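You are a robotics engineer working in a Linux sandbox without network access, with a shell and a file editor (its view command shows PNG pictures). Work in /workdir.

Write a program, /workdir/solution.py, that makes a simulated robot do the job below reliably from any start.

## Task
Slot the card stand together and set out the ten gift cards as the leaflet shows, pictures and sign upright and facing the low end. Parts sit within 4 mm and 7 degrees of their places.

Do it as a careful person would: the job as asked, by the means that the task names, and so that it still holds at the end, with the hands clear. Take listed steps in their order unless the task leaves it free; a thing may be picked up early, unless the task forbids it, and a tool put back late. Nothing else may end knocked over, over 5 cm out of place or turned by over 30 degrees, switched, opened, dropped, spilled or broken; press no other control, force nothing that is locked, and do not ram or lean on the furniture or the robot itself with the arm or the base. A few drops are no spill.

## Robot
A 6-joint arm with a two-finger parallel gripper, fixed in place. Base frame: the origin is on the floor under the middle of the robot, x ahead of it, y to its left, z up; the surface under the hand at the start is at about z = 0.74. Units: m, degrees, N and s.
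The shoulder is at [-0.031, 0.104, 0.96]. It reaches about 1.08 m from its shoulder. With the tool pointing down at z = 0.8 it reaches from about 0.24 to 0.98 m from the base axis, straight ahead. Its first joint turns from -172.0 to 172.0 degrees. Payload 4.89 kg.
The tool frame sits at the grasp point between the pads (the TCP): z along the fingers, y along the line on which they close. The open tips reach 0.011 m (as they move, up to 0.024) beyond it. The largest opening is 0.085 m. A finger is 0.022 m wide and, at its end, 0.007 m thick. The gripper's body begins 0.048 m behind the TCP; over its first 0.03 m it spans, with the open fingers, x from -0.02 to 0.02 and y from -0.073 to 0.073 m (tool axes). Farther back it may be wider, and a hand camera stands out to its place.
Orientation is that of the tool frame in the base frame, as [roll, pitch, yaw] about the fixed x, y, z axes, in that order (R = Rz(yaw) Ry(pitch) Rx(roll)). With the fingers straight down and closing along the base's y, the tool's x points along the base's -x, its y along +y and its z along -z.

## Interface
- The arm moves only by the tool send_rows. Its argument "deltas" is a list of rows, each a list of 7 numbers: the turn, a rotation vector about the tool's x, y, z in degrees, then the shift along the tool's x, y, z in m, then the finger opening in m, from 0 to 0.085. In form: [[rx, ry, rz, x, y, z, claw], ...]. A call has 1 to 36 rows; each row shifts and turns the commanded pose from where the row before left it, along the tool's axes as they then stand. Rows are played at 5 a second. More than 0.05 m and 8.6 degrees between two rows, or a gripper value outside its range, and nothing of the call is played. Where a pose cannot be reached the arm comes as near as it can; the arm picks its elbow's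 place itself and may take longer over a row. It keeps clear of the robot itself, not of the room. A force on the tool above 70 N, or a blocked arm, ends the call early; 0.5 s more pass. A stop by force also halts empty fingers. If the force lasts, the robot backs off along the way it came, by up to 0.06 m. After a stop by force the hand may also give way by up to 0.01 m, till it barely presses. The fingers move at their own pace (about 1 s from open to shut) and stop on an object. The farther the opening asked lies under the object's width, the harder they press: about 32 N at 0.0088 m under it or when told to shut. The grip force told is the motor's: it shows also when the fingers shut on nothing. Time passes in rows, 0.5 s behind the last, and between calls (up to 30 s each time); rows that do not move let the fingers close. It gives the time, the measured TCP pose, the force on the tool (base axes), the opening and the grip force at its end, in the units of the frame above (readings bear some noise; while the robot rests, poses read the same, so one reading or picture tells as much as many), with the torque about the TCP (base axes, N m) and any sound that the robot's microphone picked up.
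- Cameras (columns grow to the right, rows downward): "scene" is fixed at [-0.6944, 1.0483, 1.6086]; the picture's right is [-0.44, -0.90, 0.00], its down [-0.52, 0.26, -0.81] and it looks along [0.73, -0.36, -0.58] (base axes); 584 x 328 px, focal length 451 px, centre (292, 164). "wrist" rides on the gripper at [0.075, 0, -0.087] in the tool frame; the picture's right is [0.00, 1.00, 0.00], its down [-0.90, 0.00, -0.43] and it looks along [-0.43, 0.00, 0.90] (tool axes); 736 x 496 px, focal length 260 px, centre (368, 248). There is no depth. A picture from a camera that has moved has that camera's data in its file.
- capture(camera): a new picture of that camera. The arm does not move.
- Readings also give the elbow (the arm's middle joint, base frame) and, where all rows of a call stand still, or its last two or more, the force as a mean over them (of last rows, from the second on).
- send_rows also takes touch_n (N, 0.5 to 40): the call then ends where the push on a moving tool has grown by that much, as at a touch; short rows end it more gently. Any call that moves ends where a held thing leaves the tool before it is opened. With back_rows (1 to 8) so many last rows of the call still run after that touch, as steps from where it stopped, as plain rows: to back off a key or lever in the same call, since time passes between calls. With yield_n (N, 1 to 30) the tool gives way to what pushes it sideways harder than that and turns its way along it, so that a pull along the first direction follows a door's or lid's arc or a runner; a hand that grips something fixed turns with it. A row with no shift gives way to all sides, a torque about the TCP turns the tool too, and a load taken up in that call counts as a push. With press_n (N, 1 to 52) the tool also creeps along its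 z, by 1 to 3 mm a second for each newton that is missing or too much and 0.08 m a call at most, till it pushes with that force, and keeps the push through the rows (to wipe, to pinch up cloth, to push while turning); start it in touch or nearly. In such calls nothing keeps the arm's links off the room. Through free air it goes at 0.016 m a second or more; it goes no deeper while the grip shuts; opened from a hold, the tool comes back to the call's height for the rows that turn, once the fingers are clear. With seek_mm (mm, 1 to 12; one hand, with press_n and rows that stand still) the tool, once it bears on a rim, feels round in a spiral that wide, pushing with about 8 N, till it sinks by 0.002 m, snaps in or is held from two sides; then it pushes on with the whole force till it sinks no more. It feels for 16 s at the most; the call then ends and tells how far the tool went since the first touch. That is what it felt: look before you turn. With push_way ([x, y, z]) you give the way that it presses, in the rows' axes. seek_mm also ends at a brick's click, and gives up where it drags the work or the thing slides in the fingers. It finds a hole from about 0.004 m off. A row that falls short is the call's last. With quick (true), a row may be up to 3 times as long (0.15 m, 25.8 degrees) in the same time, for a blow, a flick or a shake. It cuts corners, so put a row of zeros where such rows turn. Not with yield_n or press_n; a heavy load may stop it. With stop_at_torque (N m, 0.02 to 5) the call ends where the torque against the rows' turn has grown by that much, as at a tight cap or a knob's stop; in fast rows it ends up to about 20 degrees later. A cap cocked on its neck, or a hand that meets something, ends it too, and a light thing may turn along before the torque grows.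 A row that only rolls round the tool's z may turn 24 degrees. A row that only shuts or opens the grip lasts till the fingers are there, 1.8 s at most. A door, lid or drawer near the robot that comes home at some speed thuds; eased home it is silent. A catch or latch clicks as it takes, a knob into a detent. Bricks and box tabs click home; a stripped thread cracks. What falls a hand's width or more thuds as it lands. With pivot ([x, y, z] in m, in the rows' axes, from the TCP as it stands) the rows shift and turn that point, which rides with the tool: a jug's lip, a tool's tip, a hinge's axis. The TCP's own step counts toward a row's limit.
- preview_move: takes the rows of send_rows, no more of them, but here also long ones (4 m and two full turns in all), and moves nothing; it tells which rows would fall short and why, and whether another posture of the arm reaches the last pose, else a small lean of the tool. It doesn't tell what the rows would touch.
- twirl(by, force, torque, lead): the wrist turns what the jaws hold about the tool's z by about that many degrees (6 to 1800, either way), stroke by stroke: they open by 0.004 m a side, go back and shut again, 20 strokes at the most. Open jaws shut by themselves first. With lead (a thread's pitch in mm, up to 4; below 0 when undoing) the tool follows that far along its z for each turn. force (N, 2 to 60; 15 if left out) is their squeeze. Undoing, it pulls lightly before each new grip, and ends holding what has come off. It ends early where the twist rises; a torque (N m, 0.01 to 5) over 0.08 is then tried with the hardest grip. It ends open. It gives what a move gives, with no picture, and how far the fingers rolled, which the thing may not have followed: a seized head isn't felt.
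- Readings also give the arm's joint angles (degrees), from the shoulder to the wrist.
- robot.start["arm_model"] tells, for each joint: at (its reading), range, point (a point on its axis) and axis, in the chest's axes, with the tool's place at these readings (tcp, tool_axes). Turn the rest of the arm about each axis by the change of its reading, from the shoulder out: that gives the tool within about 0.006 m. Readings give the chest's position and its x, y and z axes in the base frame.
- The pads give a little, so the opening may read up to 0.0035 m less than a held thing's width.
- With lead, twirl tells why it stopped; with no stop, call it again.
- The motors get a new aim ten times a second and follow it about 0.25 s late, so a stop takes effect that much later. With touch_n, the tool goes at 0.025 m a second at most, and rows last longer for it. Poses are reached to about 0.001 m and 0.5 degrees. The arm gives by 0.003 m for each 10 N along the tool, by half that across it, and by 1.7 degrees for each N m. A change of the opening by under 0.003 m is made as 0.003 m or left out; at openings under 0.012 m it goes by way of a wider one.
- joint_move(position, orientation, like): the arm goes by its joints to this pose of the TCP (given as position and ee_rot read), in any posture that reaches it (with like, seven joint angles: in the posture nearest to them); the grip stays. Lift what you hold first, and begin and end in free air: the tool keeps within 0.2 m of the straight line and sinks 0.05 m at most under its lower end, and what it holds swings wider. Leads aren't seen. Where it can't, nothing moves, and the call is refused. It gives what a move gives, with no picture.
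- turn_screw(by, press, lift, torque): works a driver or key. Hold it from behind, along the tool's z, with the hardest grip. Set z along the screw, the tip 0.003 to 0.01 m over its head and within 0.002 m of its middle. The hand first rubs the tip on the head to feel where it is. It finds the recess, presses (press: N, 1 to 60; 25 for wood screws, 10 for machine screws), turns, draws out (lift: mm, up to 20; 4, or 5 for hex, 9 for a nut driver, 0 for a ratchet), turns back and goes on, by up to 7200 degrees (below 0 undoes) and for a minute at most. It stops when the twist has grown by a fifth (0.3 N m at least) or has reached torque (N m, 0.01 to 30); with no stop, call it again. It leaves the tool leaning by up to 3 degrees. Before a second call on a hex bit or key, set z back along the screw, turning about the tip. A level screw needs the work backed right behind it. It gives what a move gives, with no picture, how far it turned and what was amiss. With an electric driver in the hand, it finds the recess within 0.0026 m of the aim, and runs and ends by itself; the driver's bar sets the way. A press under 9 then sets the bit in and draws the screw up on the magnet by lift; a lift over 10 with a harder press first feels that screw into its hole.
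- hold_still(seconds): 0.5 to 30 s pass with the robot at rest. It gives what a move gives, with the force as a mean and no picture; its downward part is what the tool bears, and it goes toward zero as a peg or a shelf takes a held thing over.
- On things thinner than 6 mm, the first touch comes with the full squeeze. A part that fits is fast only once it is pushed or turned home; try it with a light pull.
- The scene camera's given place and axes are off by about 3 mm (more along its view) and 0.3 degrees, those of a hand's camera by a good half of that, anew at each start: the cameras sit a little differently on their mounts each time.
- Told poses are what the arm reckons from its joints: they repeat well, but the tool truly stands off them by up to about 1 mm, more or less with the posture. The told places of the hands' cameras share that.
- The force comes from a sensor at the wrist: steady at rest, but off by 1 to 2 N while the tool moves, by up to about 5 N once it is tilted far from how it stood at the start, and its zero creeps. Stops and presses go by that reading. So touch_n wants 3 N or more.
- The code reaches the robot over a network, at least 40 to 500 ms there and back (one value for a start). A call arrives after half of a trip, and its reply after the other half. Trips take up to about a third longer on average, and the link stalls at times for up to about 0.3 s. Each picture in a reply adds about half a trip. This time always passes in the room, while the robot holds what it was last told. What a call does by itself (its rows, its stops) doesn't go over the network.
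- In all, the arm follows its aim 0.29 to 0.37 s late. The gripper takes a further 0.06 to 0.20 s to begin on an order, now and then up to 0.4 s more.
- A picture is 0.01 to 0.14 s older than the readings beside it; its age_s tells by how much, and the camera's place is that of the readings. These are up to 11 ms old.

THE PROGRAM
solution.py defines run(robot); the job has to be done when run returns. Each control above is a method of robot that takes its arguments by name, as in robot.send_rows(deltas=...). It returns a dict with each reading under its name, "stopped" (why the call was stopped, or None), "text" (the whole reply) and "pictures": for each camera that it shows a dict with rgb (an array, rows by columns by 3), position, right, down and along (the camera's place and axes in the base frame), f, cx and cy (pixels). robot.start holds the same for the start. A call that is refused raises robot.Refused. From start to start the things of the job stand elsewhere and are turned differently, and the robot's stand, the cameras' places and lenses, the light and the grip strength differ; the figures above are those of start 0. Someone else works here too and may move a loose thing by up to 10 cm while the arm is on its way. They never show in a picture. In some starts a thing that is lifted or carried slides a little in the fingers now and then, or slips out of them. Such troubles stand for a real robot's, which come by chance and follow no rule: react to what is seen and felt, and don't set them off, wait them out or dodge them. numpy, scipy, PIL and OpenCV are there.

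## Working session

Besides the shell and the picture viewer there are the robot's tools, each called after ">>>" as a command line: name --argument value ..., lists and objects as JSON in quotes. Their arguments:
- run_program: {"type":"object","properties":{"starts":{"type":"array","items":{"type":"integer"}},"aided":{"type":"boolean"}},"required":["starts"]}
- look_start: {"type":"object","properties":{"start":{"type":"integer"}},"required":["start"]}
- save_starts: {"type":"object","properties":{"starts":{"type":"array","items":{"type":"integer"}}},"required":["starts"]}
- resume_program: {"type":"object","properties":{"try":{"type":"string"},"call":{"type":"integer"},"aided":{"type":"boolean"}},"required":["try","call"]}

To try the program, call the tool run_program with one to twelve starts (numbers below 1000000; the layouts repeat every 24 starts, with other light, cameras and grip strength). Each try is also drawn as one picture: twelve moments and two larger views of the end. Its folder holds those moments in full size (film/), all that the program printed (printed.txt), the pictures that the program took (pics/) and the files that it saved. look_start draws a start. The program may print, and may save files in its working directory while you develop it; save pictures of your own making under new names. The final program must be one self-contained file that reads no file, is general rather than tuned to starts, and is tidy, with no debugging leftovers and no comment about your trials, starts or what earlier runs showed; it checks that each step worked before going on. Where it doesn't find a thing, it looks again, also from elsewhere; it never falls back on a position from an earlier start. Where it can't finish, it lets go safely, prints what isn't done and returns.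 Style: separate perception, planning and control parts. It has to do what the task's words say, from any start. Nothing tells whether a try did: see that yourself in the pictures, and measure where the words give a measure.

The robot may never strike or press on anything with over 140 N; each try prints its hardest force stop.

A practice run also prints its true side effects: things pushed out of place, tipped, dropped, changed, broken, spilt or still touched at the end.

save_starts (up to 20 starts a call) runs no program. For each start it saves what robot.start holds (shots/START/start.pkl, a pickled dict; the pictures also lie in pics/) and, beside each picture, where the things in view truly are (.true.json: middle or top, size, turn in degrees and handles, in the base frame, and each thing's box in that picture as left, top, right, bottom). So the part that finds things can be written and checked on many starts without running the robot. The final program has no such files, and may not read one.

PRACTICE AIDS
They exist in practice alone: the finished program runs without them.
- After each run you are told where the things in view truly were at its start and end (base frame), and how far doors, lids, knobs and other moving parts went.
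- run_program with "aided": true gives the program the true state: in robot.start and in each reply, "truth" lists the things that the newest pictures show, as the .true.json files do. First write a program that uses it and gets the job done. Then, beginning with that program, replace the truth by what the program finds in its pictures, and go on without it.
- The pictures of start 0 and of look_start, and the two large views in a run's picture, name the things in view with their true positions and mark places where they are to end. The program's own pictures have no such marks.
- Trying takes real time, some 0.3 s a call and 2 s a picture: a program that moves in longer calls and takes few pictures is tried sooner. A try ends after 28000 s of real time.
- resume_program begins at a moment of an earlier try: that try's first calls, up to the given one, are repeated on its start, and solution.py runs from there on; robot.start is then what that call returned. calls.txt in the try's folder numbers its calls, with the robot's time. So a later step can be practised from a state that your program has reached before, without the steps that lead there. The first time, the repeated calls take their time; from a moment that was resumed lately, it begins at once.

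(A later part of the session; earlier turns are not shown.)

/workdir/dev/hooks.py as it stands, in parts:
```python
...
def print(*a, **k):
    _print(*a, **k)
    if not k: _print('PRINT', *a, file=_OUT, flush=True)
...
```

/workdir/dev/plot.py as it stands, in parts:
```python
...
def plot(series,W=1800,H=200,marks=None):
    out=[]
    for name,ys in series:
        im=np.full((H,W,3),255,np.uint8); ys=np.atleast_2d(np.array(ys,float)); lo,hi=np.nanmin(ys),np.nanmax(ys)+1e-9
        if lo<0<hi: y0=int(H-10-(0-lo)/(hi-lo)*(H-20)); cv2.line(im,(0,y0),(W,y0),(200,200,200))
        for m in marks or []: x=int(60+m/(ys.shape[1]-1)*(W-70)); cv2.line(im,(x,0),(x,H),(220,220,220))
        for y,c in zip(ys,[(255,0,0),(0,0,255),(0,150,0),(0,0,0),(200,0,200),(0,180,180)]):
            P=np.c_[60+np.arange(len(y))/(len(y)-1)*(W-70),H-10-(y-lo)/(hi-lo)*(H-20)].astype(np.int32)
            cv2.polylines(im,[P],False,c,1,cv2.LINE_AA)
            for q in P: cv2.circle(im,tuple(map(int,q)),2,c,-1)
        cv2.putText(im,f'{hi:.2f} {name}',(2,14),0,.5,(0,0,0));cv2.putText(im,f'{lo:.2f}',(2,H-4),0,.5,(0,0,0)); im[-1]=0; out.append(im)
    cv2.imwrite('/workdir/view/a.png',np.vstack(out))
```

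>>> run_program --starts '[52,53,54,55,56,57,58,59,60,61,62,63]'

```text
start 52: the program ran to its end; ended at 915 s after 345 calls; force stops 0; side effects: none; picture: runs/025_start52/film.png
truly, at the start (base frame, m): stepped side middle [0.53, 0.418, 0.814], turned -180.0 degrees; stepped side middle [0.53, 0.242, 0.814], turned 0.0 degrees; three slot rail middle [0.635, 0.074, 0.765], turned 0.0 degrees; four slot rail middle [0.698, 0.022, 0.765], turned -175.0 degrees; socket rail middle [0.635, 0.13, 0.765], turned 0.0 degrees; pink gift card middle [0.699, 0.665, 0.802], turned -90.0 degrees; green gift card middle [0.575, 0.565, 0.802], turned -90.0 degrees; yellow gift card middle [0.761, 0.665, 0.802], turned -90.0 degrees; blue gift card middle [0.513, 0.565, 0.802], turned -90.0 degrees; purple gift card middle [0.637, 0.665, 0.802], turned -90.0 degrees; orange gift card middle [0.761, 0.565, 0.802], turned -90.0 degrees; teal gift card middle [0.513, 0.665, 0.802], turned -90.0 degrees; red gift card middle [0.699, 0.565, 0.802], turned -90.0 degrees; black gift card middle [0.575, 0.665, 0.802], turned -90.0 degrees; white gift card middle [0.637, 0.565, 0.802], turned -90.0 degrees; stand sign middle [0.573, -0.04, 0.775], turned -180.0 degrees
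truly, at the end (base frame, m): stepped side middle [0.704, 0.43, 0.814], turned -90.0 degrees; stepped side middle [0.704, 0.23, 0.814], turned -90.0 degrees; three slot rail middle [0.656, 0.33, 0.785], turned 90.0 degrees; four slot rail middle [0.703, 0.33, 0.827], turned -90.0 degrees; socket rail middle [0.75, 0.33, 0.869], turned 90.0 degrees; pink gift card middle [0.658, 0.399, 0.826], turned -90.0 degrees; green gift card middle [0.658, 0.331, 0.826], turned -90.0 degrees; yellow gift card middle [0.658, 0.261, 0.826], turned -90.0 degrees; blue gift card middle [0.706, 0.433, 0.868], turned -90.0 degrees; purple gift card middle [0.704, 0.364, 0.868], turned -90.0 degrees; orange gift card middle [0.705, 0.296, 0.868], turned -90.0 degrees; teal gift card middle [0.705, 0.227, 0.868], turned -90.0 degrees; red gift card middle [0.753, 0.398, 0.91], turned -90.0 degrees; black gift card middle [0.753, 0.331, 0.91], turned -90.0 degrees; white gift card middle [0.753, 0.26, 0.91], turned -90.0 degrees; stand sign middle [0.619, 0.33, 0.775], turned -90.0 degrees
pink card: it slipped out of the fingers
the stand is built and filled

start 53: the program ran to its end; ended at 789 s after 325 calls; force stops 0; side effects: none; picture: runs/025_start53/film.png
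truly, at the start (base frame, m): stepped side middle [0.115, 0.635, 0.814], turned -135.0 degrees; stepped side middle [0.239, 0.511, 0.814], turned 45.0 degrees; three slot rail middle [0.432, 0.466, 0.765], turned 45.0 degrees; four slot rail middle [0.472, 0.426, 0.765], turned 45.0 degrees; socket rail middle [0.392, 0.506, 0.765], turned 45.0 degrees; pink gift card middle [0.06, 0.93, 0.802], turned -45.0 degrees; green gift card middle [0.043, 0.771, 0.802], turned -45.0 degrees; yellow gift card middle [0.104, 0.973, 0.802], turned -45.0 degrees; blue gift card middle [-0.001, 0.727, 0.802], turned -45.0 degrees; purple gift card middle [0.016, 0.886, 0.802], turned -45.0 degrees; orange gift card middle [0.174, 0.903, 0.802], turned -45.0 degrees; teal gift card middle [-0.072, 0.798, 0.802], turned -45.0 degrees; red gift card middle [0.131, 0.859, 0.802], turned -45.0 degrees; black gift card middle [-0.028, 0.842, 0.802], turned -45.0 degrees; white gift card middle [0.087, 0.815, 0.802], turned -45.0 degrees; stand sign middle [0.469, 0.342, 0.775], turned -135.0 degrees
truly, at the end (base frame, m): stepped side middle [0.23, 0.766, 0.814], turned -45.0 degrees; stepped side middle [0.371, 0.625, 0.814], turned -45.0 degrees; three slot rail middle [0.268, 0.663, 0.785], turned 135.0 degrees; four slot rail middle [0.301, 0.696, 0.827], turned 135.0 degrees; socket rail middle [0.334, 0.729, 0.869], turned 135.0 degrees; pink gift card middle [0.219, 0.713, 0.826], turned -45.0 degrees; green gift card middle [0.269, 0.664, 0.826], turned -45.0 degrees; yellow gift card middle [0.318, 0.616, 0.826], turned -45.0 degrees; blue gift card middle [0.229, 0.771, 0.868], turned -45.0 degrees; purple gift card middle [0.278, 0.722, 0.868], turned -45.0 degrees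; orange gift card middle [0.327, 0.673, 0.868], turned -45.0 degrees; teal gift card middle [0.375, 0.624, 0.868], turned -45.0 degrees; red gift card middle [0.287, 0.779, 0.91], turned -45.0 degrees; black gift card middle [0.335, 0.73, 0.91], turned -45.0 degrees; white gift card middle [0.384, 0.681, 0.91], turned -45.0 degrees; stand sign middle [0.24, 0.637, 0.775], turned -45.0 degrees
the stand is built and filled

start 54: the program ran to its end; ended at 820 s after 313 calls; force stops 0; side effects: none; picture: runs/025_start54/film.png
truly, at the start (base frame, m): stepped side middle [0.185, 0.564, 0.814], turned -135.0 degrees; stepped side middle [0.31, 0.44, 0.814], turned 45.0 degrees; three slot rail middle [0.503, 0.395, 0.765], turned 45.0 degrees; four slot rail middle [0.542, 0.356, 0.765], turned 45.0 degrees; socket rail middle [0.463, 0.435, 0.765], turned 45.0 degrees; pink gift card middle [0.131, 0.859, 0.802], turned -45.0 degrees; green gift card middle [0.114, 0.7, 0.802], turned -45.0 degrees; yellow gift card middle [0.174, 0.903, 0.802], turned -45.0 degrees; blue gift card middle [0.07, 0.656, 0.802], turned -45.0 degrees; purple gift card middle [0.087, 0.815, 0.802], turned -45.0 degrees; orange gift card middle [0.245, 0.832, 0.802], turned -45.0 degrees; teal gift card middle [-0.001, 0.727, 0.802], turned -45.0 degrees; red gift card middle [0.201, 0.788, 0.802], turned -45.0 degrees; black gift card middle [0.043, 0.771, 0.802], turned -45.0 degrees; white gift card middle [0.157, 0.744, 0.802], turned -45.0 degrees; stand sign middle [0.54, 0.271, 0.775], turned -135.0 degrees
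truly, at the end (base frame, m): stepped side middle [0.3, 0.696, 0.814], turned -45.0 degrees; stepped side middle [0.441, 0.554, 0.814], turned -45.0 degrees; three slot rail middle [0.337, 0.592, 0.785], turned -45.0 degrees; four slot rail middle [0.37, 0.625, 0.827], turned -45.0 degrees; socket rail middle [0.403, 0.658, 0.869], turned 135.0 degrees; pink gift card middle [0.29, 0.642, 0.826], turned -45.0 degrees; green gift card middle [0.339, 0.593, 0.826], turned -45.0 degrees; yellow gift card middle [0.387, 0.543, 0.826], turned -45.0 degrees; blue gift card middle [0.3, 0.699, 0.868], turned -45.0 degrees; purple gift card middle [0.348, 0.651, 0.868], turned -45.0 degrees; orange gift card middle [0.396, 0.601, 0.868], turned -45.0 degrees; teal gift card middle [0.444, 0.552, 0.868], turned -45.0 degrees; red gift card middle [0.356, 0.709, 0.91], turned -45.0 degrees; black gift card middle [0.405, 0.66, 0.91], turned -45.0 degrees; white gift card middle [0.453, 0.611, 0.91], turned -45.0 degrees; stand sign middle [0.31, 0.566, 0.775], turned -45.0 degrees
the stand is built and filled

start 55: the program ran to its end; ended at 733 s after 337 calls; force stops 0; side effects: none; picture: runs/025_start55/film.png
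truly, at the start (base frame, m): stepped side middle [0.256, 0.564, 0.814], turned -135.0 degrees; stepped side middle [0.38, 0.44, 0.814], turned 45.0 degrees; three slot rail middle [0.573, 0.395, 0.765], turned 45.0 degrees; four slot rail middle [0.613, 0.356, 0.765], turned 45.0 degrees; socket rail middle [0.534, 0.435, 0.765], turned 45.0 degrees; pink gift card middle [0.201, 0.859, 0.802], turned -45.0 degrees; green gift card middle [0.184, 0.7, 0.802], turned -45.0 degrees; yellow gift card middle [0.245, 0.903, 0.802], turned -45.0 degrees; blue gift card middle [0.14, 0.656, 0.802], turned -45.0 degrees; purple gift card middle [0.157, 0.815, 0.802], turned -45.0 degrees; orange gift card middle [0.316, 0.832, 0.802], turned -45.0 degrees; teal gift card middle [0.07, 0.727, 0.802], turned -45.0 degrees; red gift card middle [0.272, 0.788, 0.802], turned -45.0 degrees; black gift card middle [0.113, 0.771, 0.802], turned -45.0 degrees; white gift card middle [0.228, 0.744, 0.802], turned -45.0 degrees; stand sign middle [0.61, 0.271, 0.775], turned -135.0 degrees
truly, at the end (base frame, m): stepped side middle [0.371, 0.696, 0.814], turned -45.0 degrees; stepped side middle [0.513, 0.555, 0.814], turned -45.0 degrees; three slot rail middle [0.409, 0.592, 0.785], turned -45.0 degrees; four slot rail middle [0.442, 0.626, 0.827], turned -45.0 degrees; socket rail middle [0.476, 0.659, 0.869], turned -45.0 degrees; pink gift card middle [0.362, 0.642, 0.826], turned -45.0 degrees; green gift card middle [0.41, 0.594, 0.826], turned -45.0 degrees; yellow gift card middle [0.459, 0.545, 0.826], turned -45.0 degrees; blue gift card middle [0.371, 0.701, 0.868], turned -45.0 degrees; purple gift card middle [0.419, 0.652, 0.868], turned -45.0 degrees; orange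 gift card middle [0.468, 0.603, 0.868], turned -45.0 degrees; teal gift card middle [0.517, 0.554, 0.868], turned -45.0 degrees; red gift card middle [0.428, 0.709, 0.91], turned -45.0 degrees; black gift card middle [0.477, 0.661, 0.91], turned -45.0 degrees; white gift card middle [0.526, 0.611, 0.91], turned -45.0 degrees; stand sign middle [0.382, 0.566, 0.775], turned -45.0 degrees
the stand is built and filled

start 56: the program ran to its end; ended at 714 s after 331 calls; force stops 0; side effects: none; picture: runs/025_start56/film.png
truly, at the start (base frame, m): stepped side middle [0.115, 0.635, 0.814], turned -135.0 degrees; stepped side middle [0.239, 0.511, 0.814], turned 45.0 degrees; three slot rail middle [0.432, 0.466, 0.765], turned 45.0 degrees; four slot rail middle [0.472, 0.426, 0.765], turned 45.0 degrees; socket rail middle [0.392, 0.506, 0.765], turned 45.0 degrees; pink gift card middle [0.06, 0.93, 0.802], turned -45.0 degrees; green gift card middle [0.043, 0.771, 0.802], turned -45.0 degrees; yellow gift card middle [0.104, 0.973, 0.802], turned -45.0 degrees; blue gift card middle [-0.001, 0.727, 0.802], turned -45.0 degrees; purple gift card middle [0.016, 0.886, 0.802], turned -45.0 degrees; orange gift card middle [0.174, 0.903, 0.802], turned -45.0 degrees; teal gift card middle [-0.072, 0.798, 0.802], turned -45.0 degrees; red gift card middle [0.131, 0.859, 0.802], turned -45.0 degrees; black gift card middle [-0.028, 0.842, 0.802], turned -45.0 degrees; white gift card middle [0.087, 0.815, 0.802], turned -45.0 degrees; stand sign middle [0.469, 0.342, 0.775], turned -135.0 degrees
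truly, at the end (base frame, m): stepped side middle [0.229, 0.767, 0.814], turned -45.0 degrees; stepped side middle [0.37, 0.625, 0.814], turned -45.0 degrees; three slot rail middle [0.266, 0.663, 0.785], turned 135.0 degrees; four slot rail middle [0.3, 0.696, 0.827], turned 135.0 degrees; socket rail middle [0.333, 0.729, 0.869], turned 134.0 degrees; pink gift card middle [0.219, 0.713, 0.826], turned -45.0 degrees; green gift card middle [0.268, 0.664, 0.826], turned -45.0 degrees; yellow gift card middle [0.316, 0.615, 0.826], turned -45.0 degrees; blue gift card middle [0.229, 0.771, 0.868], turned -45.0 degrees; purple gift card middle [0.277, 0.721, 0.868], turned -45.0 degrees; orange gift card middle [0.326, 0.672, 0.868], turned -45.0 degrees; teal gift card middle [0.373, 0.624, 0.868], turned -45.0 degrees; red gift card middle [0.286, 0.78, 0.91], turned -46.0 degrees; black gift card middle [0.334, 0.731, 0.91], turned -46.0 degrees; white gift card middle [0.383, 0.682, 0.91], turned -46.0 degrees; stand sign middle [0.239, 0.637, 0.775], turned -45.0 degrees
the stand is built and filled

start 57: the program ran to its end; ended at 1180 s after 431 calls; force stops 0; side effects: none; picture: runs/025_start57/film.png
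truly, at the start (base frame, m): stepped side middle [0.221, 0.529, 0.814], turned -135.0 degrees; stepped side middle [0.345, 0.404, 0.814], turned 45.0 degrees; three slot rail middle [0.538, 0.36, 0.765], turned 45.0 degrees; four slot rail middle [0.578, 0.32, 0.765], turned 45.0 degrees; socket rail middle [0.499, 0.4, 0.765], turned 45.0 degrees; pink gift card middle [0.166, 0.823, 0.802], turned -45.0 degrees; green gift card middle [0.149, 0.665, 0.802], turned -45.0 degrees; yellow gift card middle [0.21, 0.867, 0.802], turned -45.0 degrees; blue gift card middle [0.105, 0.621, 0.802], turned -45.0 degrees; purple gift card middle [0.122, 0.78, 0.802], turned -45.0 degrees; orange gift card middle [0.28, 0.797, 0.802], turned -45.0 degrees; teal gift card middle [0.034, 0.692, 0.802], turned -45.0 degrees; red gift card middle [0.237, 0.753, 0.802], turned -45.0 degrees; black gift card middle [0.078, 0.736, 0.802], turned -45.0 degrees; white gift card middle [0.193, 0.709, 0.802], turned -45.0 degrees; stand sign middle [0.575, 0.235, 0.775], turned -135.0 degrees
truly, at the end (base frame, m): stepped side middle [0.336, 0.66, 0.814], turned -45.0 degrees; stepped side middle [0.477, 0.518, 0.814], turned -45.0 degrees; three slot rail middle [0.373, 0.555, 0.785], turned -45.0 degrees; four slot rail middle [0.406, 0.589, 0.827], turned 135.0 degrees; socket rail middle [0.439, 0.622, 0.869], turned -45.0 degrees; pink gift card middle [0.327, 0.606, 0.826], turned -45.0 degrees; green gift card middle [0.375, 0.557, 0.826], turned -45.0 degrees; yellow gift card middle [0.423, 0.507, 0.826], turned -45.0 degrees; blue gift card middle [0.335, 0.664, 0.868], turned -45.0 degrees; purple gift card middle [0.384, 0.615, 0.868], turned -45.0 degrees; orange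 gift card middle [0.431, 0.565, 0.868], turned -45.0 degrees; teal gift card middle [0.48, 0.518, 0.868], turned -45.0 degrees; red gift card middle [0.393, 0.672, 0.91], turned -45.0 degrees; black gift card middle [0.441, 0.624, 0.91], turned -45.0 degrees; white gift card middle [0.49, 0.574, 0.91], turned -45.0 degrees; stand sign middle [0.346, 0.53, 0.775], turned -45.0 degrees
left side: it slipped out of the fingers
left side: it slipped out of the fingers
four slot rail: it slipped out of the fingers
green card: it slipped out of the fingers
the stand is built and filled

start 58: the program ran to its end; ended at 759 s after 329 calls; force stops 0; side effects: none; picture: runs/025_start58/film.png
truly, at the start (base frame, m): stepped side middle [0.15, 0.6, 0.814], turned -135.0 degrees; stepped side middle [0.274, 0.475, 0.814], turned 45.0 degrees; three slot rail middle [0.467, 0.431, 0.765], turned 45.0 degrees; four slot rail middle [0.507, 0.391, 0.765], turned 45.0 degrees; socket rail middle [0.428, 0.47, 0.765], turned 45.0 degrees; pink gift card middle [0.095, 0.894, 0.802], turned -45.0 degrees; green gift card middle [0.078, 0.736, 0.802], turned -45.0 degrees; yellow gift card middle [0.139, 0.938, 0.802], turned -45.0 degrees; blue gift card middle [0.034, 0.692, 0.802], turned -45.0 degrees; purple gift card middle [0.051, 0.85, 0.802], turned -45.0 degrees; orange gift card middle [0.21, 0.867, 0.802], turned -45.0 degrees; teal gift card middle [-0.036, 0.763, 0.802], turned -45.0 degrees; red gift card middle [0.166, 0.823, 0.802], turned -45.0 degrees; black gift card middle [0.007, 0.806, 0.802], turned -45.0 degrees; white gift card middle [0.122, 0.78, 0.802], turned -45.0 degrees; stand sign middle [0.504, 0.306, 0.775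], turned -135.0 degrees
truly, at the end (base frame, m): stepped side middle [0.265, 0.731, 0.814], turned -45.0 degrees; stepped side middle [0.406, 0.59, 0.814], turned -45.0 degrees; three slot rail middle [0.302, 0.628, 0.785], turned 135.0 degrees; four slot rail middle [0.335, 0.661, 0.827], turned -45.0 degrees; socket rail middle [0.369, 0.694, 0.869], turned 135.0 degrees; pink gift card middle [0.256, 0.678, 0.826], turned -45.0 degrees; green gift card middle [0.304, 0.628, 0.826], turned -45.0 degrees; yellow gift card middle [0.352, 0.579, 0.826], turned -45.0 degrees; blue gift card middle [0.264, 0.736, 0.868], turned -45.0 degrees; purple gift card middle [0.312, 0.687, 0.868], turned -45.0 degrees; orange gift card middle [0.361, 0.637, 0.868], turned -45.0 degrees; teal gift card middle [0.41, 0.589, 0.868], turned -45.0 degrees; red gift card middle [0.322, 0.744, 0.91], turned -45.0 degrees; black gift card middle [0.37, 0.696, 0.91], turned -45.0 degrees; white gift card middle [0.419, 0.646, 0.91], turned -46.0 degrees; stand sign middle [0.275, 0.602, 0.775], turned -45.0 degrees
the stand is built and filled

start 59: the program ran to its end; ended at 791 s after 359 calls; force stops 0; side effects: none; picture: runs/025_start59/film.png
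truly, at the start (base frame, m): stepped side middle [0.185, 0.635, 0.814], turned -135.0 degrees; stepped side middle [0.31, 0.511, 0.814], turned 45.0 degrees; three slot rail middle [0.503, 0.466, 0.765], turned 45.0 degrees; four slot rail middle [0.542, 0.426, 0.765], turned 45.0 degrees; socket rail middle [0.463, 0.506, 0.765], turned 45.0 degrees; pink gift card middle [0.131, 0.93, 0.802], turned -45.0 degrees; green gift card middle [0.114, 0.771, 0.802], turned -45.0 degrees; yellow gift card middle [0.174, 0.973, 0.802], turned -45.0 degrees; blue gift card middle [0.07, 0.727, 0.802], turned -45.0 degrees; purple gift card middle [0.087, 0.886, 0.802], turned -45.0 degrees; orange gift card middle [0.245, 0.903, 0.802], turned -45.0 degrees; teal gift card middle [-0.001, 0.798, 0.802], turned -45.0 degrees; red gift card middle [0.201, 0.859, 0.802], turned -45.0 degrees; black gift card middle [0.043, 0.842, 0.802], turned -45.0 degrees; white gift card middle [0.157, 0.815, 0.802], turned -45.0 degrees; stand sign middle [0.54, 0.342, 0.775], turned -135.0 degrees
truly, at the end (base frame, m): stepped side middle [0.3, 0.766, 0.814], turned -45.0 degrees; stepped side middle [0.442, 0.625, 0.814], turned -45.0 degrees; three slot rail middle [0.338, 0.662, 0.785], turned 135.0 degrees; four slot rail middle [0.371, 0.695, 0.827], turned -45.0 degrees; socket rail middle [0.404, 0.728, 0.869], turned 135.0 degrees; pink gift card middle [0.29, 0.713, 0.826], turned -45.0 degrees; green gift card middle [0.339, 0.663, 0.826], turned -45.0 degrees; yellow gift card middle [0.387, 0.614, 0.826], turned -45.0 degrees; blue gift card middle [0.299, 0.77, 0.868], turned -45.0 degrees; purple gift card middle [0.347, 0.721, 0.868], turned -45.0 degrees;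 orange gift card middle [0.397, 0.672, 0.868], turned -45.0 degrees; teal gift card middle [0.445, 0.623, 0.868], turned -45.0 degrees; red gift card middle [0.356, 0.778, 0.91], turned -45.0 degrees; black gift card middle [0.406, 0.73, 0.91], turned -45.0 degrees; white gift card middle [0.455, 0.68, 0.91], turned -45.0 degrees; stand sign middle [0.312, 0.635, 0.775], turned -45.0 degrees
the stand is built and filled

start 60: the program ran to its end; ended at 986 s after 380 calls; force stops 0; side effects: none; picture: runs/025_start60/film.png
truly, at the start (base frame, m): stepped side middle [0.291, 0.6, 0.814], turned -135.0 degrees; stepped side middle [0.416, 0.475, 0.814], turned 45.0 degrees; three slot rail middle [0.609, 0.431, 0.765], turned 45.0 degrees; four slot rail middle [0.648, 0.391, 0.765], turned 45.0 degrees; socket rail middle [0.569, 0.47, 0.765], turned 45.0 degrees; pink gift card middle [0.237, 0.894, 0.802], turned -45.0 degrees; green gift card middle [0.22, 0.736, 0.802], turned -45.0 degrees; yellow gift card middle [0.28, 0.938, 0.802], turned -45.0 degrees; blue gift card middle [0.176, 0.692, 0.802], turned -45.0 degrees; purple gift card middle [0.193, 0.85, 0.802], turned -45.0 degrees; orange gift card middle [0.351, 0.867, 0.802], turned -45.0 degrees; teal gift card middle [0.105, 0.763, 0.802], turned -45.0 degrees; red gift card middle [0.307, 0.823, 0.802], turned -45.0 degrees; black gift card middle [0.149, 0.806, 0.802], turned -45.0 degrees; white gift card middle [0.263, 0.78, 0.802], turned -45.0 degrees; stand sign middle [0.646, 0.306, 0.775], turned -135.0 degrees
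truly, at the end (base frame, m): stepped side middle [0.406, 0.73, 0.814], turned -45.0 degrees; stepped side middle [0.548, 0.589, 0.814], turned -45.0 degrees; three slot rail middle [0.444, 0.626, 0.785], turned -45.0 degrees; four slot rail middle [0.477, 0.66, 0.827], turned -45.0 degrees; socket rail middle [0.511, 0.693, 0.869], turned -45.0 degrees; pink gift card middle [0.396, 0.676, 0.826], turned -45.0 degrees; green gift card middle [0.445, 0.627, 0.826], turned -45.0 degrees; yellow gift card middle [0.495, 0.579, 0.826], turned -45.0 degrees; blue gift card middle [0.405, 0.735, 0.868], turned -45.0 degrees; purple gift card middle [0.453, 0.686, 0.868], turned -45.0 degrees; orange gift card middle [0.503, 0.637, 0.868], turned -45.0 degrees; teal gift card middle [0.551, 0.588, 0.868], turned -45.0 degrees; red gift card middle [0.463, 0.744, 0.91], turned -45.0 degrees; black gift card middle [0.511, 0.695, 0.91], turned -45.0 degrees; white gift card middle [0.561, 0.645, 0.91], turned -45.0 degrees; stand sign middle [0.418, 0.6, 0.775], turned -45.0 degrees
blue card: it slipped out of the fingers
left butterfly: it slipped out of the fingers
left butterfly: the fingers did not close on it
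not done: left butterfly

start 61: the program ran to its end; ended at 785 s after 356 calls; force stops 0; side effects: none; picture: runs/025_start61/film.png
truly, at the start (base frame, m): stepped side middle [0.115, 0.635, 0.814], turned -135.0 degrees; stepped side middle [0.239, 0.511, 0.814], turned 45.0 degrees; three slot rail middle [0.432, 0.466, 0.765], turned 45.0 degrees; four slot rail middle [0.472, 0.426, 0.765], turned 45.0 degrees; socket rail middle [0.392, 0.506, 0.765], turned 45.0 degrees; pink gift card middle [0.06, 0.93, 0.802], turned -45.0 degrees; green gift card middle [0.043, 0.771, 0.802], turned -45.0 degrees; yellow gift card middle [0.104, 0.973, 0.802], turned -45.0 degrees; blue gift card middle [-0.001, 0.727, 0.802], turned -45.0 degrees; purple gift card middle [0.016, 0.886, 0.802], turned -45.0 degrees; orange gift card middle [0.174, 0.903, 0.802], turned -45.0 degrees; teal gift card middle [-0.072, 0.798, 0.802], turned -45.0 degrees; red gift card middle [0.131, 0.859, 0.802], turned -45.0 degrees; black gift card middle [-0.028, 0.842, 0.802], turned -45.0 degrees; white gift card middle [0.087, 0.815, 0.802], turned -45.0 degrees; stand sign middle [0.469, 0.342, 0.775], turned -135.0 degrees
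truly, at the end (base frame, m): stepped side middle [0.23, 0.766, 0.814], turned -45.0 degrees; stepped side middle [0.371, 0.624, 0.814], turned -45.0 degrees; three slot rail middle [0.267, 0.662, 0.785], turned 135.0 degrees; four slot rail middle [0.3, 0.695, 0.827], turned 135.0 degrees; socket rail middle [0.334, 0.729, 0.869], turned 135.0 degrees; pink gift card middle [0.22, 0.711, 0.826], turned -45.0 degrees; green gift card middle [0.269, 0.663, 0.826], turned -45.0 degrees; yellow gift card middle [0.317, 0.614, 0.826], turned -45.0 degrees; blue gift card middle [0.228, 0.77, 0.868], turned -45.0 degrees; purple gift card middle [0.278, 0.721, 0.868], turned -45.0 degrees; orange gift card middle [0.326, 0.671, 0.868], turned -45.0 degrees; teal gift card middle [0.375, 0.624, 0.868], turned -45.0 degrees; red gift card middle [0.287, 0.779, 0.91], turned -45.0 degrees; black gift card middle [0.334, 0.73, 0.91], turned -45.0 degrees; white gift card middle [0.384, 0.682, 0.91], turned -45.0 degrees; stand sign middle [0.24, 0.636, 0.775], turned -45.0 degrees
teal card: it needs a closer look
the stand is built and filled

start 62: the program ran to its end; ended at 875 s after 390 calls; force stops 0; side effects: none; picture: runs/025_start62/film.png
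truly, at the start (base frame, m): stepped side middle [0.185, 0.635, 0.814], turned -135.0 degrees; stepped side middle [0.31, 0.511, 0.814], turned 45.0 degrees; three slot rail middle [0.503, 0.466, 0.765], turned 45.0 degrees; four slot rail middle [0.542, 0.426, 0.765], turned 45.0 degrees; socket rail middle [0.463, 0.506, 0.765], turned 45.0 degrees; pink gift card middle [0.131, 0.93, 0.802], turned -45.0 degrees; green gift card middle [0.114, 0.771, 0.802], turned -45.0 degrees; yellow gift card middle [0.174, 0.973, 0.802], turned -45.0 degrees; blue gift card middle [0.07, 0.727, 0.802], turned -45.0 degrees; purple gift card middle [0.087, 0.886, 0.802], turned -45.0 degrees; orange gift card middle [0.245, 0.903, 0.802], turned -45.0 degrees; teal gift card middle [-0.001, 0.798, 0.802], turned -45.0 degrees; red gift card middle [0.201, 0.859, 0.802], turned -45.0 degrees; black gift card middle [0.043, 0.842, 0.802], turned -45.0 degrees; white gift card middle [0.157, 0.815, 0.802], turned -45.0 degrees; stand sign middle [0.54, 0.342, 0.775], turned -135.0 degrees
truly, at the end (base frame, m): stepped side middle [0.301, 0.766, 0.814], turned -45.0 degrees; stepped side middle [0.442, 0.625, 0.814], turned -45.0 degrees; three slot rail middle [0.339, 0.662, 0.785], turned 135.0 degrees; four slot rail middle [0.372, 0.696, 0.827], turned -45.0 degrees; socket rail middle [0.405, 0.729, 0.869], turned 135.0 degrees; pink gift card middle [0.291, 0.712, 0.826], turned -45.0 degrees; green gift card middle [0.34, 0.663, 0.826], turned -45.0 degrees; yellow gift card middle [0.389, 0.614, 0.826], turned -45.0 degrees; blue gift card middle [0.3, 0.77, 0.868], turned -45.0 degrees; purple gift card middle [0.349, 0.722, 0.868], turned -45.0 degrees;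 orange gift card middle [0.398, 0.672, 0.868], turned -45.0 degrees; teal gift card middle [0.446, 0.624, 0.868], turned -45.0 degrees; red gift card middle [0.358, 0.778, 0.91], turned -45.0 degrees; black gift card middle [0.406, 0.73, 0.91], turned -45.0 degrees; white gift card middle [0.455, 0.681, 0.91], turned -45.0 degrees; stand sign middle [0.312, 0.636, 0.775], turned -45.0 degrees
orange card: it slipped out of the fingers
the stand is built and filled

start 63: the program ran to its end; ended at 830 s after 347 calls; force stops 0; side effects: none; picture: runs/025_start63/film.png
truly, at the start (base frame, m): stepped side middle [0.185, 0.635, 0.814], turned -135.0 degrees; stepped side middle [0.31, 0.511, 0.814], turned 45.0 degrees; three slot rail middle [0.503, 0.466, 0.765], turned 45.0 degrees; four slot rail middle [0.542, 0.426, 0.765], turned 45.0 degrees; socket rail middle [0.463, 0.506, 0.765], turned 45.0 degrees; pink gift card middle [0.131, 0.93, 0.802], turned -45.0 degrees; green gift card middle [0.114, 0.771, 0.802], turned -45.0 degrees; yellow gift card middle [0.174, 0.973, 0.802], turned -45.0 degrees; blue gift card middle [0.07, 0.727, 0.802], turned -45.0 degrees; purple gift card middle [0.087, 0.886, 0.802], turned -45.0 degrees; orange gift card middle [0.245, 0.903, 0.802], turned -45.0 degrees; teal gift card middle [-0.001, 0.798, 0.802], turned -45.0 degrees; red gift card middle [0.201, 0.859, 0.802], turned -45.0 degrees; black gift card middle [0.043, 0.842, 0.802], turned -45.0 degrees; white gift card middle [0.157, 0.815, 0.802], turned -45.0 degrees; stand sign middle [0.54, 0.342, 0.775], turned -135.0 degrees
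truly, at the end (base frame, m): stepped side middle [0.3, 0.767, 0.814], turned -45.0 degrees; stepped side middle [0.441, 0.625, 0.814], turned -45.0 degrees; three slot rail middle [0.337, 0.663, 0.785], turned 135.0 degrees; four slot rail middle [0.37, 0.696, 0.827], turned -45.0 degrees; socket rail middle [0.404, 0.729, 0.869], turned 135.0 degrees; pink gift card middle [0.289, 0.713, 0.826], turned -45.0 degrees; green gift card middle [0.338, 0.664, 0.826], turned -45.0 degrees; yellow gift card middle [0.387, 0.615, 0.826], turned -45.0 degrees; blue gift card middle [0.298, 0.771, 0.868], turned -45.0 degrees; purple gift card middle [0.347, 0.722, 0.868], turned -45.0 degrees; orange gift card middle [0.396, 0.673, 0.868], turned -45.0 degrees; teal gift card middle [0.444, 0.625, 0.868], turned -45.0 degrees; red gift card middle [0.356, 0.779, 0.91], turned -45.0 degrees; black gift card middle [0.405, 0.731, 0.91], turned -45.0 degrees; white gift card middle [0.453, 0.681, 0.91], turned -45.0 degrees; stand sign middle [0.311, 0.636, 0.775], turned -45.0 degrees
the stand is built and filled
```

```bash
cd /workdir; cp solution.py clean_025.py; rm -rf src_v7; cp -r src src_v7; cat /tmp/sim/c1.out; ls runs/025_start60 runs/025_start60/film; ls runs/025_start60/pics | tail -8; cat > dev/ends.py <<'EOF'
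"""ends.py RUN: the second-last inspection picture of each try"""
import sys,glob,cv2,numpy as np
ims=[]
for D in sorted(glob.glob('/workdir/runs/%03d_start*'%int(sys.argv[1])),key=lambda d:int(d.split('start')[1])):
    fs=sorted(glob.glob(D+'/pics/*wrist.png')); im=cv2.imread(fs[-int(sys.argv[2]) if len(sys.argv)>2 else -2])
    im=cv2.resize(im[20:330,120:540],None,fx=1.1,fy=1.1,interpolation=cv2.INTER_CUBIC); cv2.putText(im,D.split('start')[1],(4,22),0,.8,(0,0,255),2); ims.append(im)
ims+=[ims[0]*0]*(-len(ims)%3)
cv2.imwrite('/workdir/view/a.png',np.vstack([np.hstack(ims[i:i+3]) for i in range(0,len(ims),3)]))
EOF
python3 dev/ends.py 25
```

```text
Card 16 failed of 192
runs/025_start60:
calls.txt
film
film.png
pics
printed.txt
solution.py

runs/025_start60/film:
00_0s.png
01_44s.png
02_72s.png
03_110s.png
04_166s.png
05_240s.png
06_299s.png
07_414s.png
08_575s.png
09_764s.png
10_855s.png
11_986s.png
427_wrist.json
427_wrist.png
429_wrist.json
429_wrist.png
431_wrist.json
431_wrist.png
433_wrist.json
433_wrist.png
```

View /workdir/view/a.png

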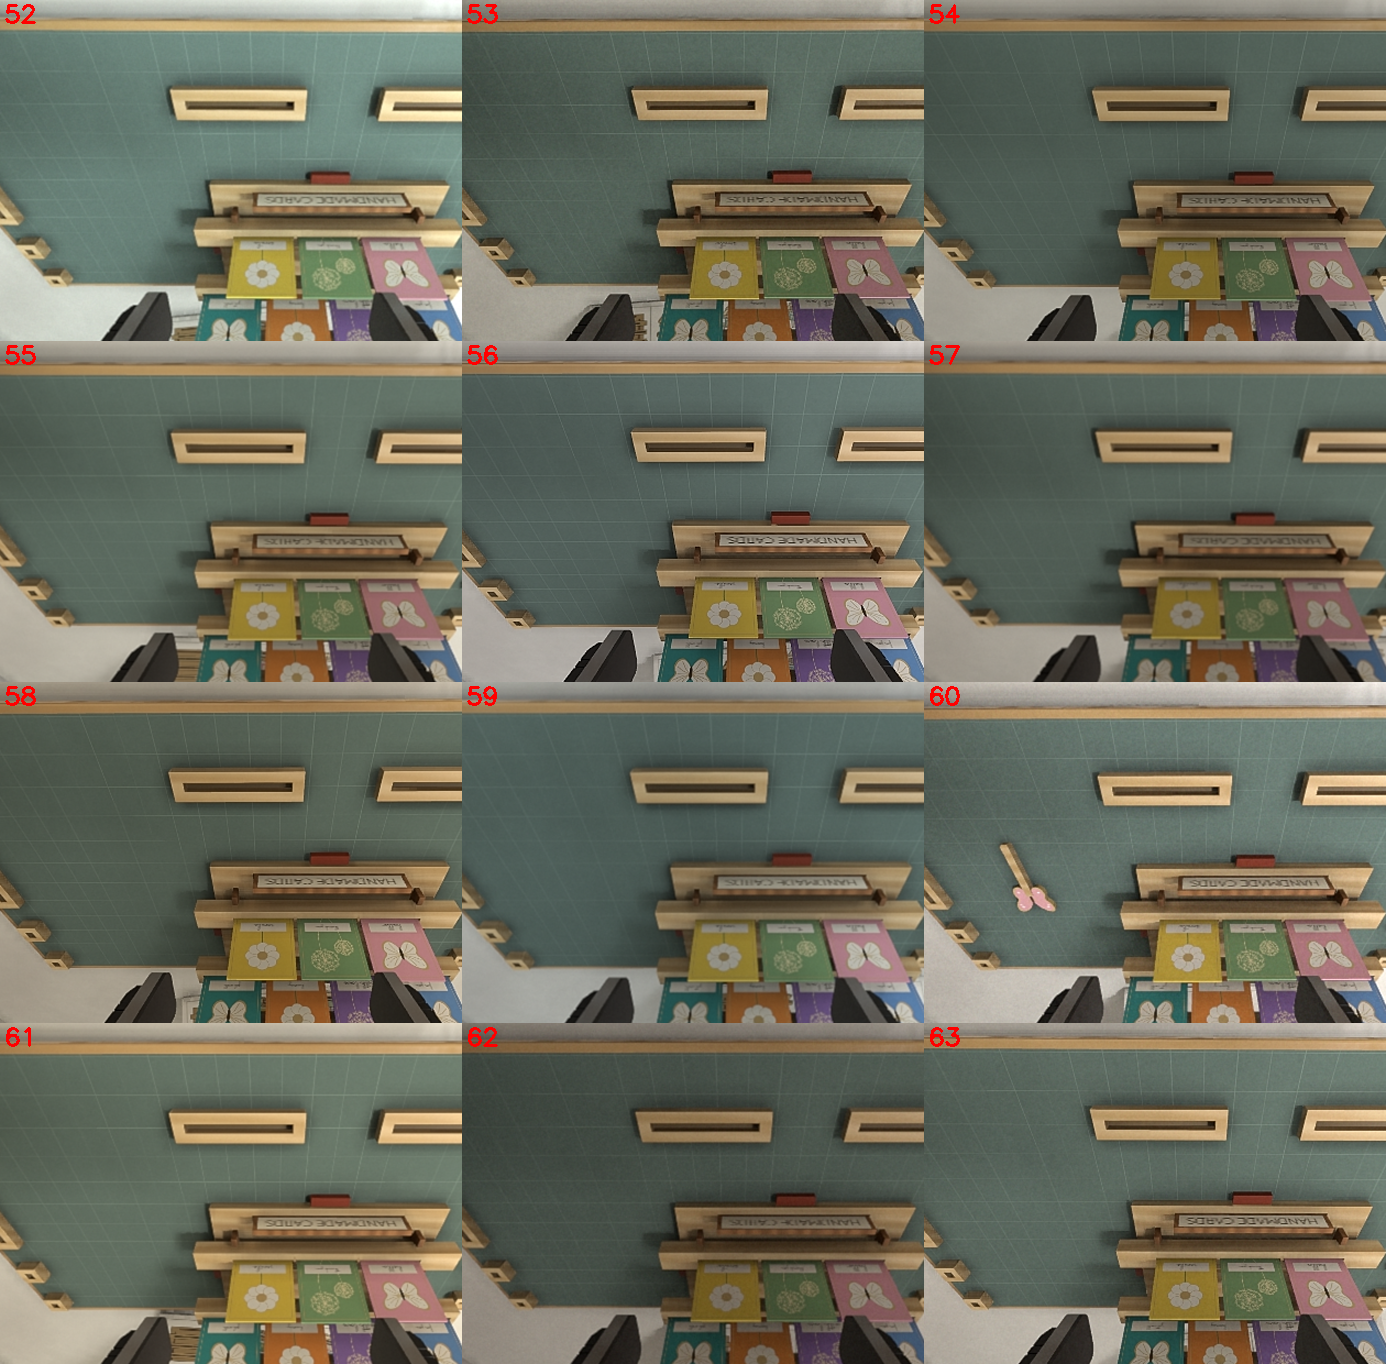

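```bash
cd /workdir; ls; cmp solution.py clean_025.py && echo same; wc solution.py; cat dev/ends.py; ls runs/025_start52 runs/025_start52/film; cat runs/025_start60/printed.txt
```

```text
__pycache__
build.sh
clean_025.py
dev
pics
runs
sheet.py
shots
solution.py
src
src_v1
src_v2
src_v3
src_v4
src_v5
src_v6
src_v7
start0
tab.py
view
same
  2611  16784 136446 solution.py
"""ends.py RUN: the second-last inspection picture of each try"""
import sys,glob,cv2,numpy as np
ims=[]
for D in sorted(glob.glob('/workdir/runs/%03d_start*'%int(sys.argv[1])),key=lambda d:int(d.split('start')[1])):
    fs=sorted(glob.glob(D+'/pics/*wrist.png')); im=cv2.imread(fs[-int(sys.argv[2]) if len(sys.argv)>2 else -2])
    im=cv2.resize(im[20:330,120:540],None,fx=1.1,fy=1.1,interpolation=cv2.INTER_CUBIC); cv2.putText(im,D.split('start')[1],(4,22),0,.8,(0,0,255),2); ims.append(im)
ims+=[ims[0]*0]*(-len(ims)%3)
cv2.imwrite('/workdir/view/a.png',np.vstack([np.hstack(ims[i:i+3]) for i in range(0,len(ims),3)]))
runs/025_start52:
calls.txt
film
film.png
pics
printed.txt
solution.py

runs/025_start52/film:
00_0s.png
01_42s.png
02_70s.png
03_117s.png
04_153s.png
05_219s.png
06_278s.png
07_392s.png
08_494s.png
09_689s.png
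10_808s.png
11_915s.png
blue card: it slipped out of the fingers
left butterfly: it slipped out of the fingers
left butterfly: the fingers did not close on it
not done: left butterfly
```

```bash
cd /workdir; python3 - <<'E'
import glob,cv2,numpy as np
ims=[]
for D in sorted(glob.glob('/workdir/runs/025_start*'),key=lambda d:int(d.split('start')[1])):
    f=cv2.imread(D+'/film.png'); print(f.shape, cv2.imread(sorted(glob.glob(D+'/film/*'))[-1]).shape, len(glob.glob(D+'/pics/*.png')))
E
```

```text
(1000, 1280, 3) (400, 640, 3) 83
(1000, 1280, 3) (400, 640, 3) 78
(1000, 1280, 3) (400, 640, 3) 74
(1000, 1280, 3) (400, 640, 3) 76
(1000, 1280, 3) (400, 640, 3) 78
(1000, 1280, 3) (400, 640, 3) 102
(1000, 1280, 3) (400, 640, 3) 76
(1000, 1280, 3) (400, 640, 3) 80
(1000, 1280, 3) (400, 640, 3) 89
(1000, 1280, 3) (400, 640, 3) 87
(1000, 1280, 3) (400, 640, 3) 93
(1000, 1280, 3) (400, 640, 3) 80
```

View /workdir/runs/025_start60/film.png

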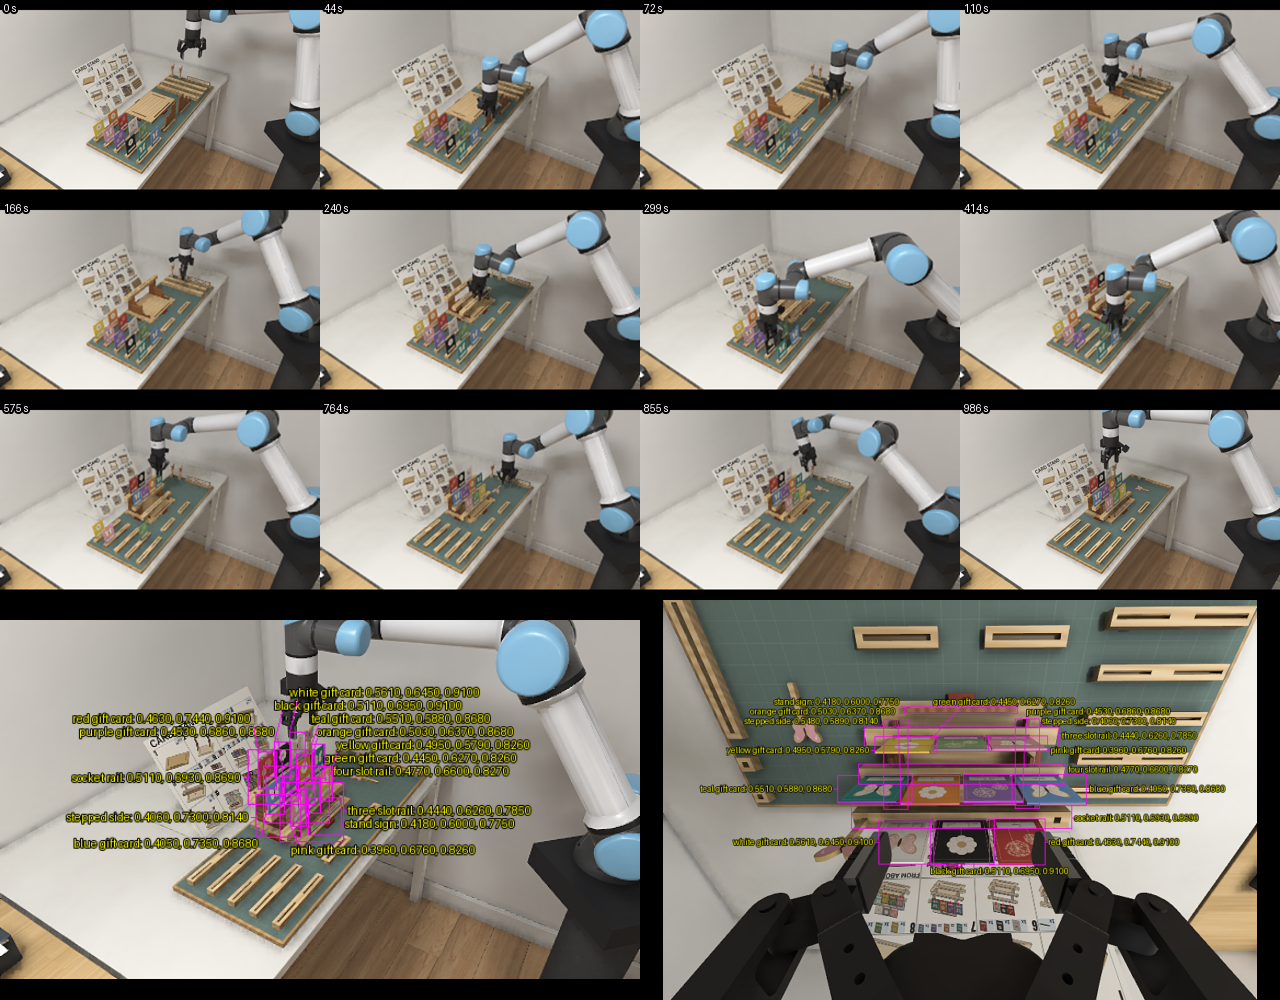

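```bash
cd /workdir; python3 - <<'E'
import glob,cv2,numpy as np
ims=[]
for D in sorted(glob.glob('/workdir/runs/025_start*'),key=lambda d:int(d.split('start')[1])):
    im=cv2.imread(sorted(glob.glob(D+'/pics/*wrist.png'))[-1])
    im=cv2.resize(im[110:380,110:630],None,fx=1.0,fy=1.0,interpolation=cv2.INTER_CUBIC); cv2.putText(im,D.split('start')[1],(4,22),0,.8,(0,0,255),2); ims.append(im)
cv2.imwrite('/workdir/view/a.png',np.vstack([np.hstack(ims[i:i+3]) for i in range(0,len(ims),3)]))
E
```

```text
(no output)
```

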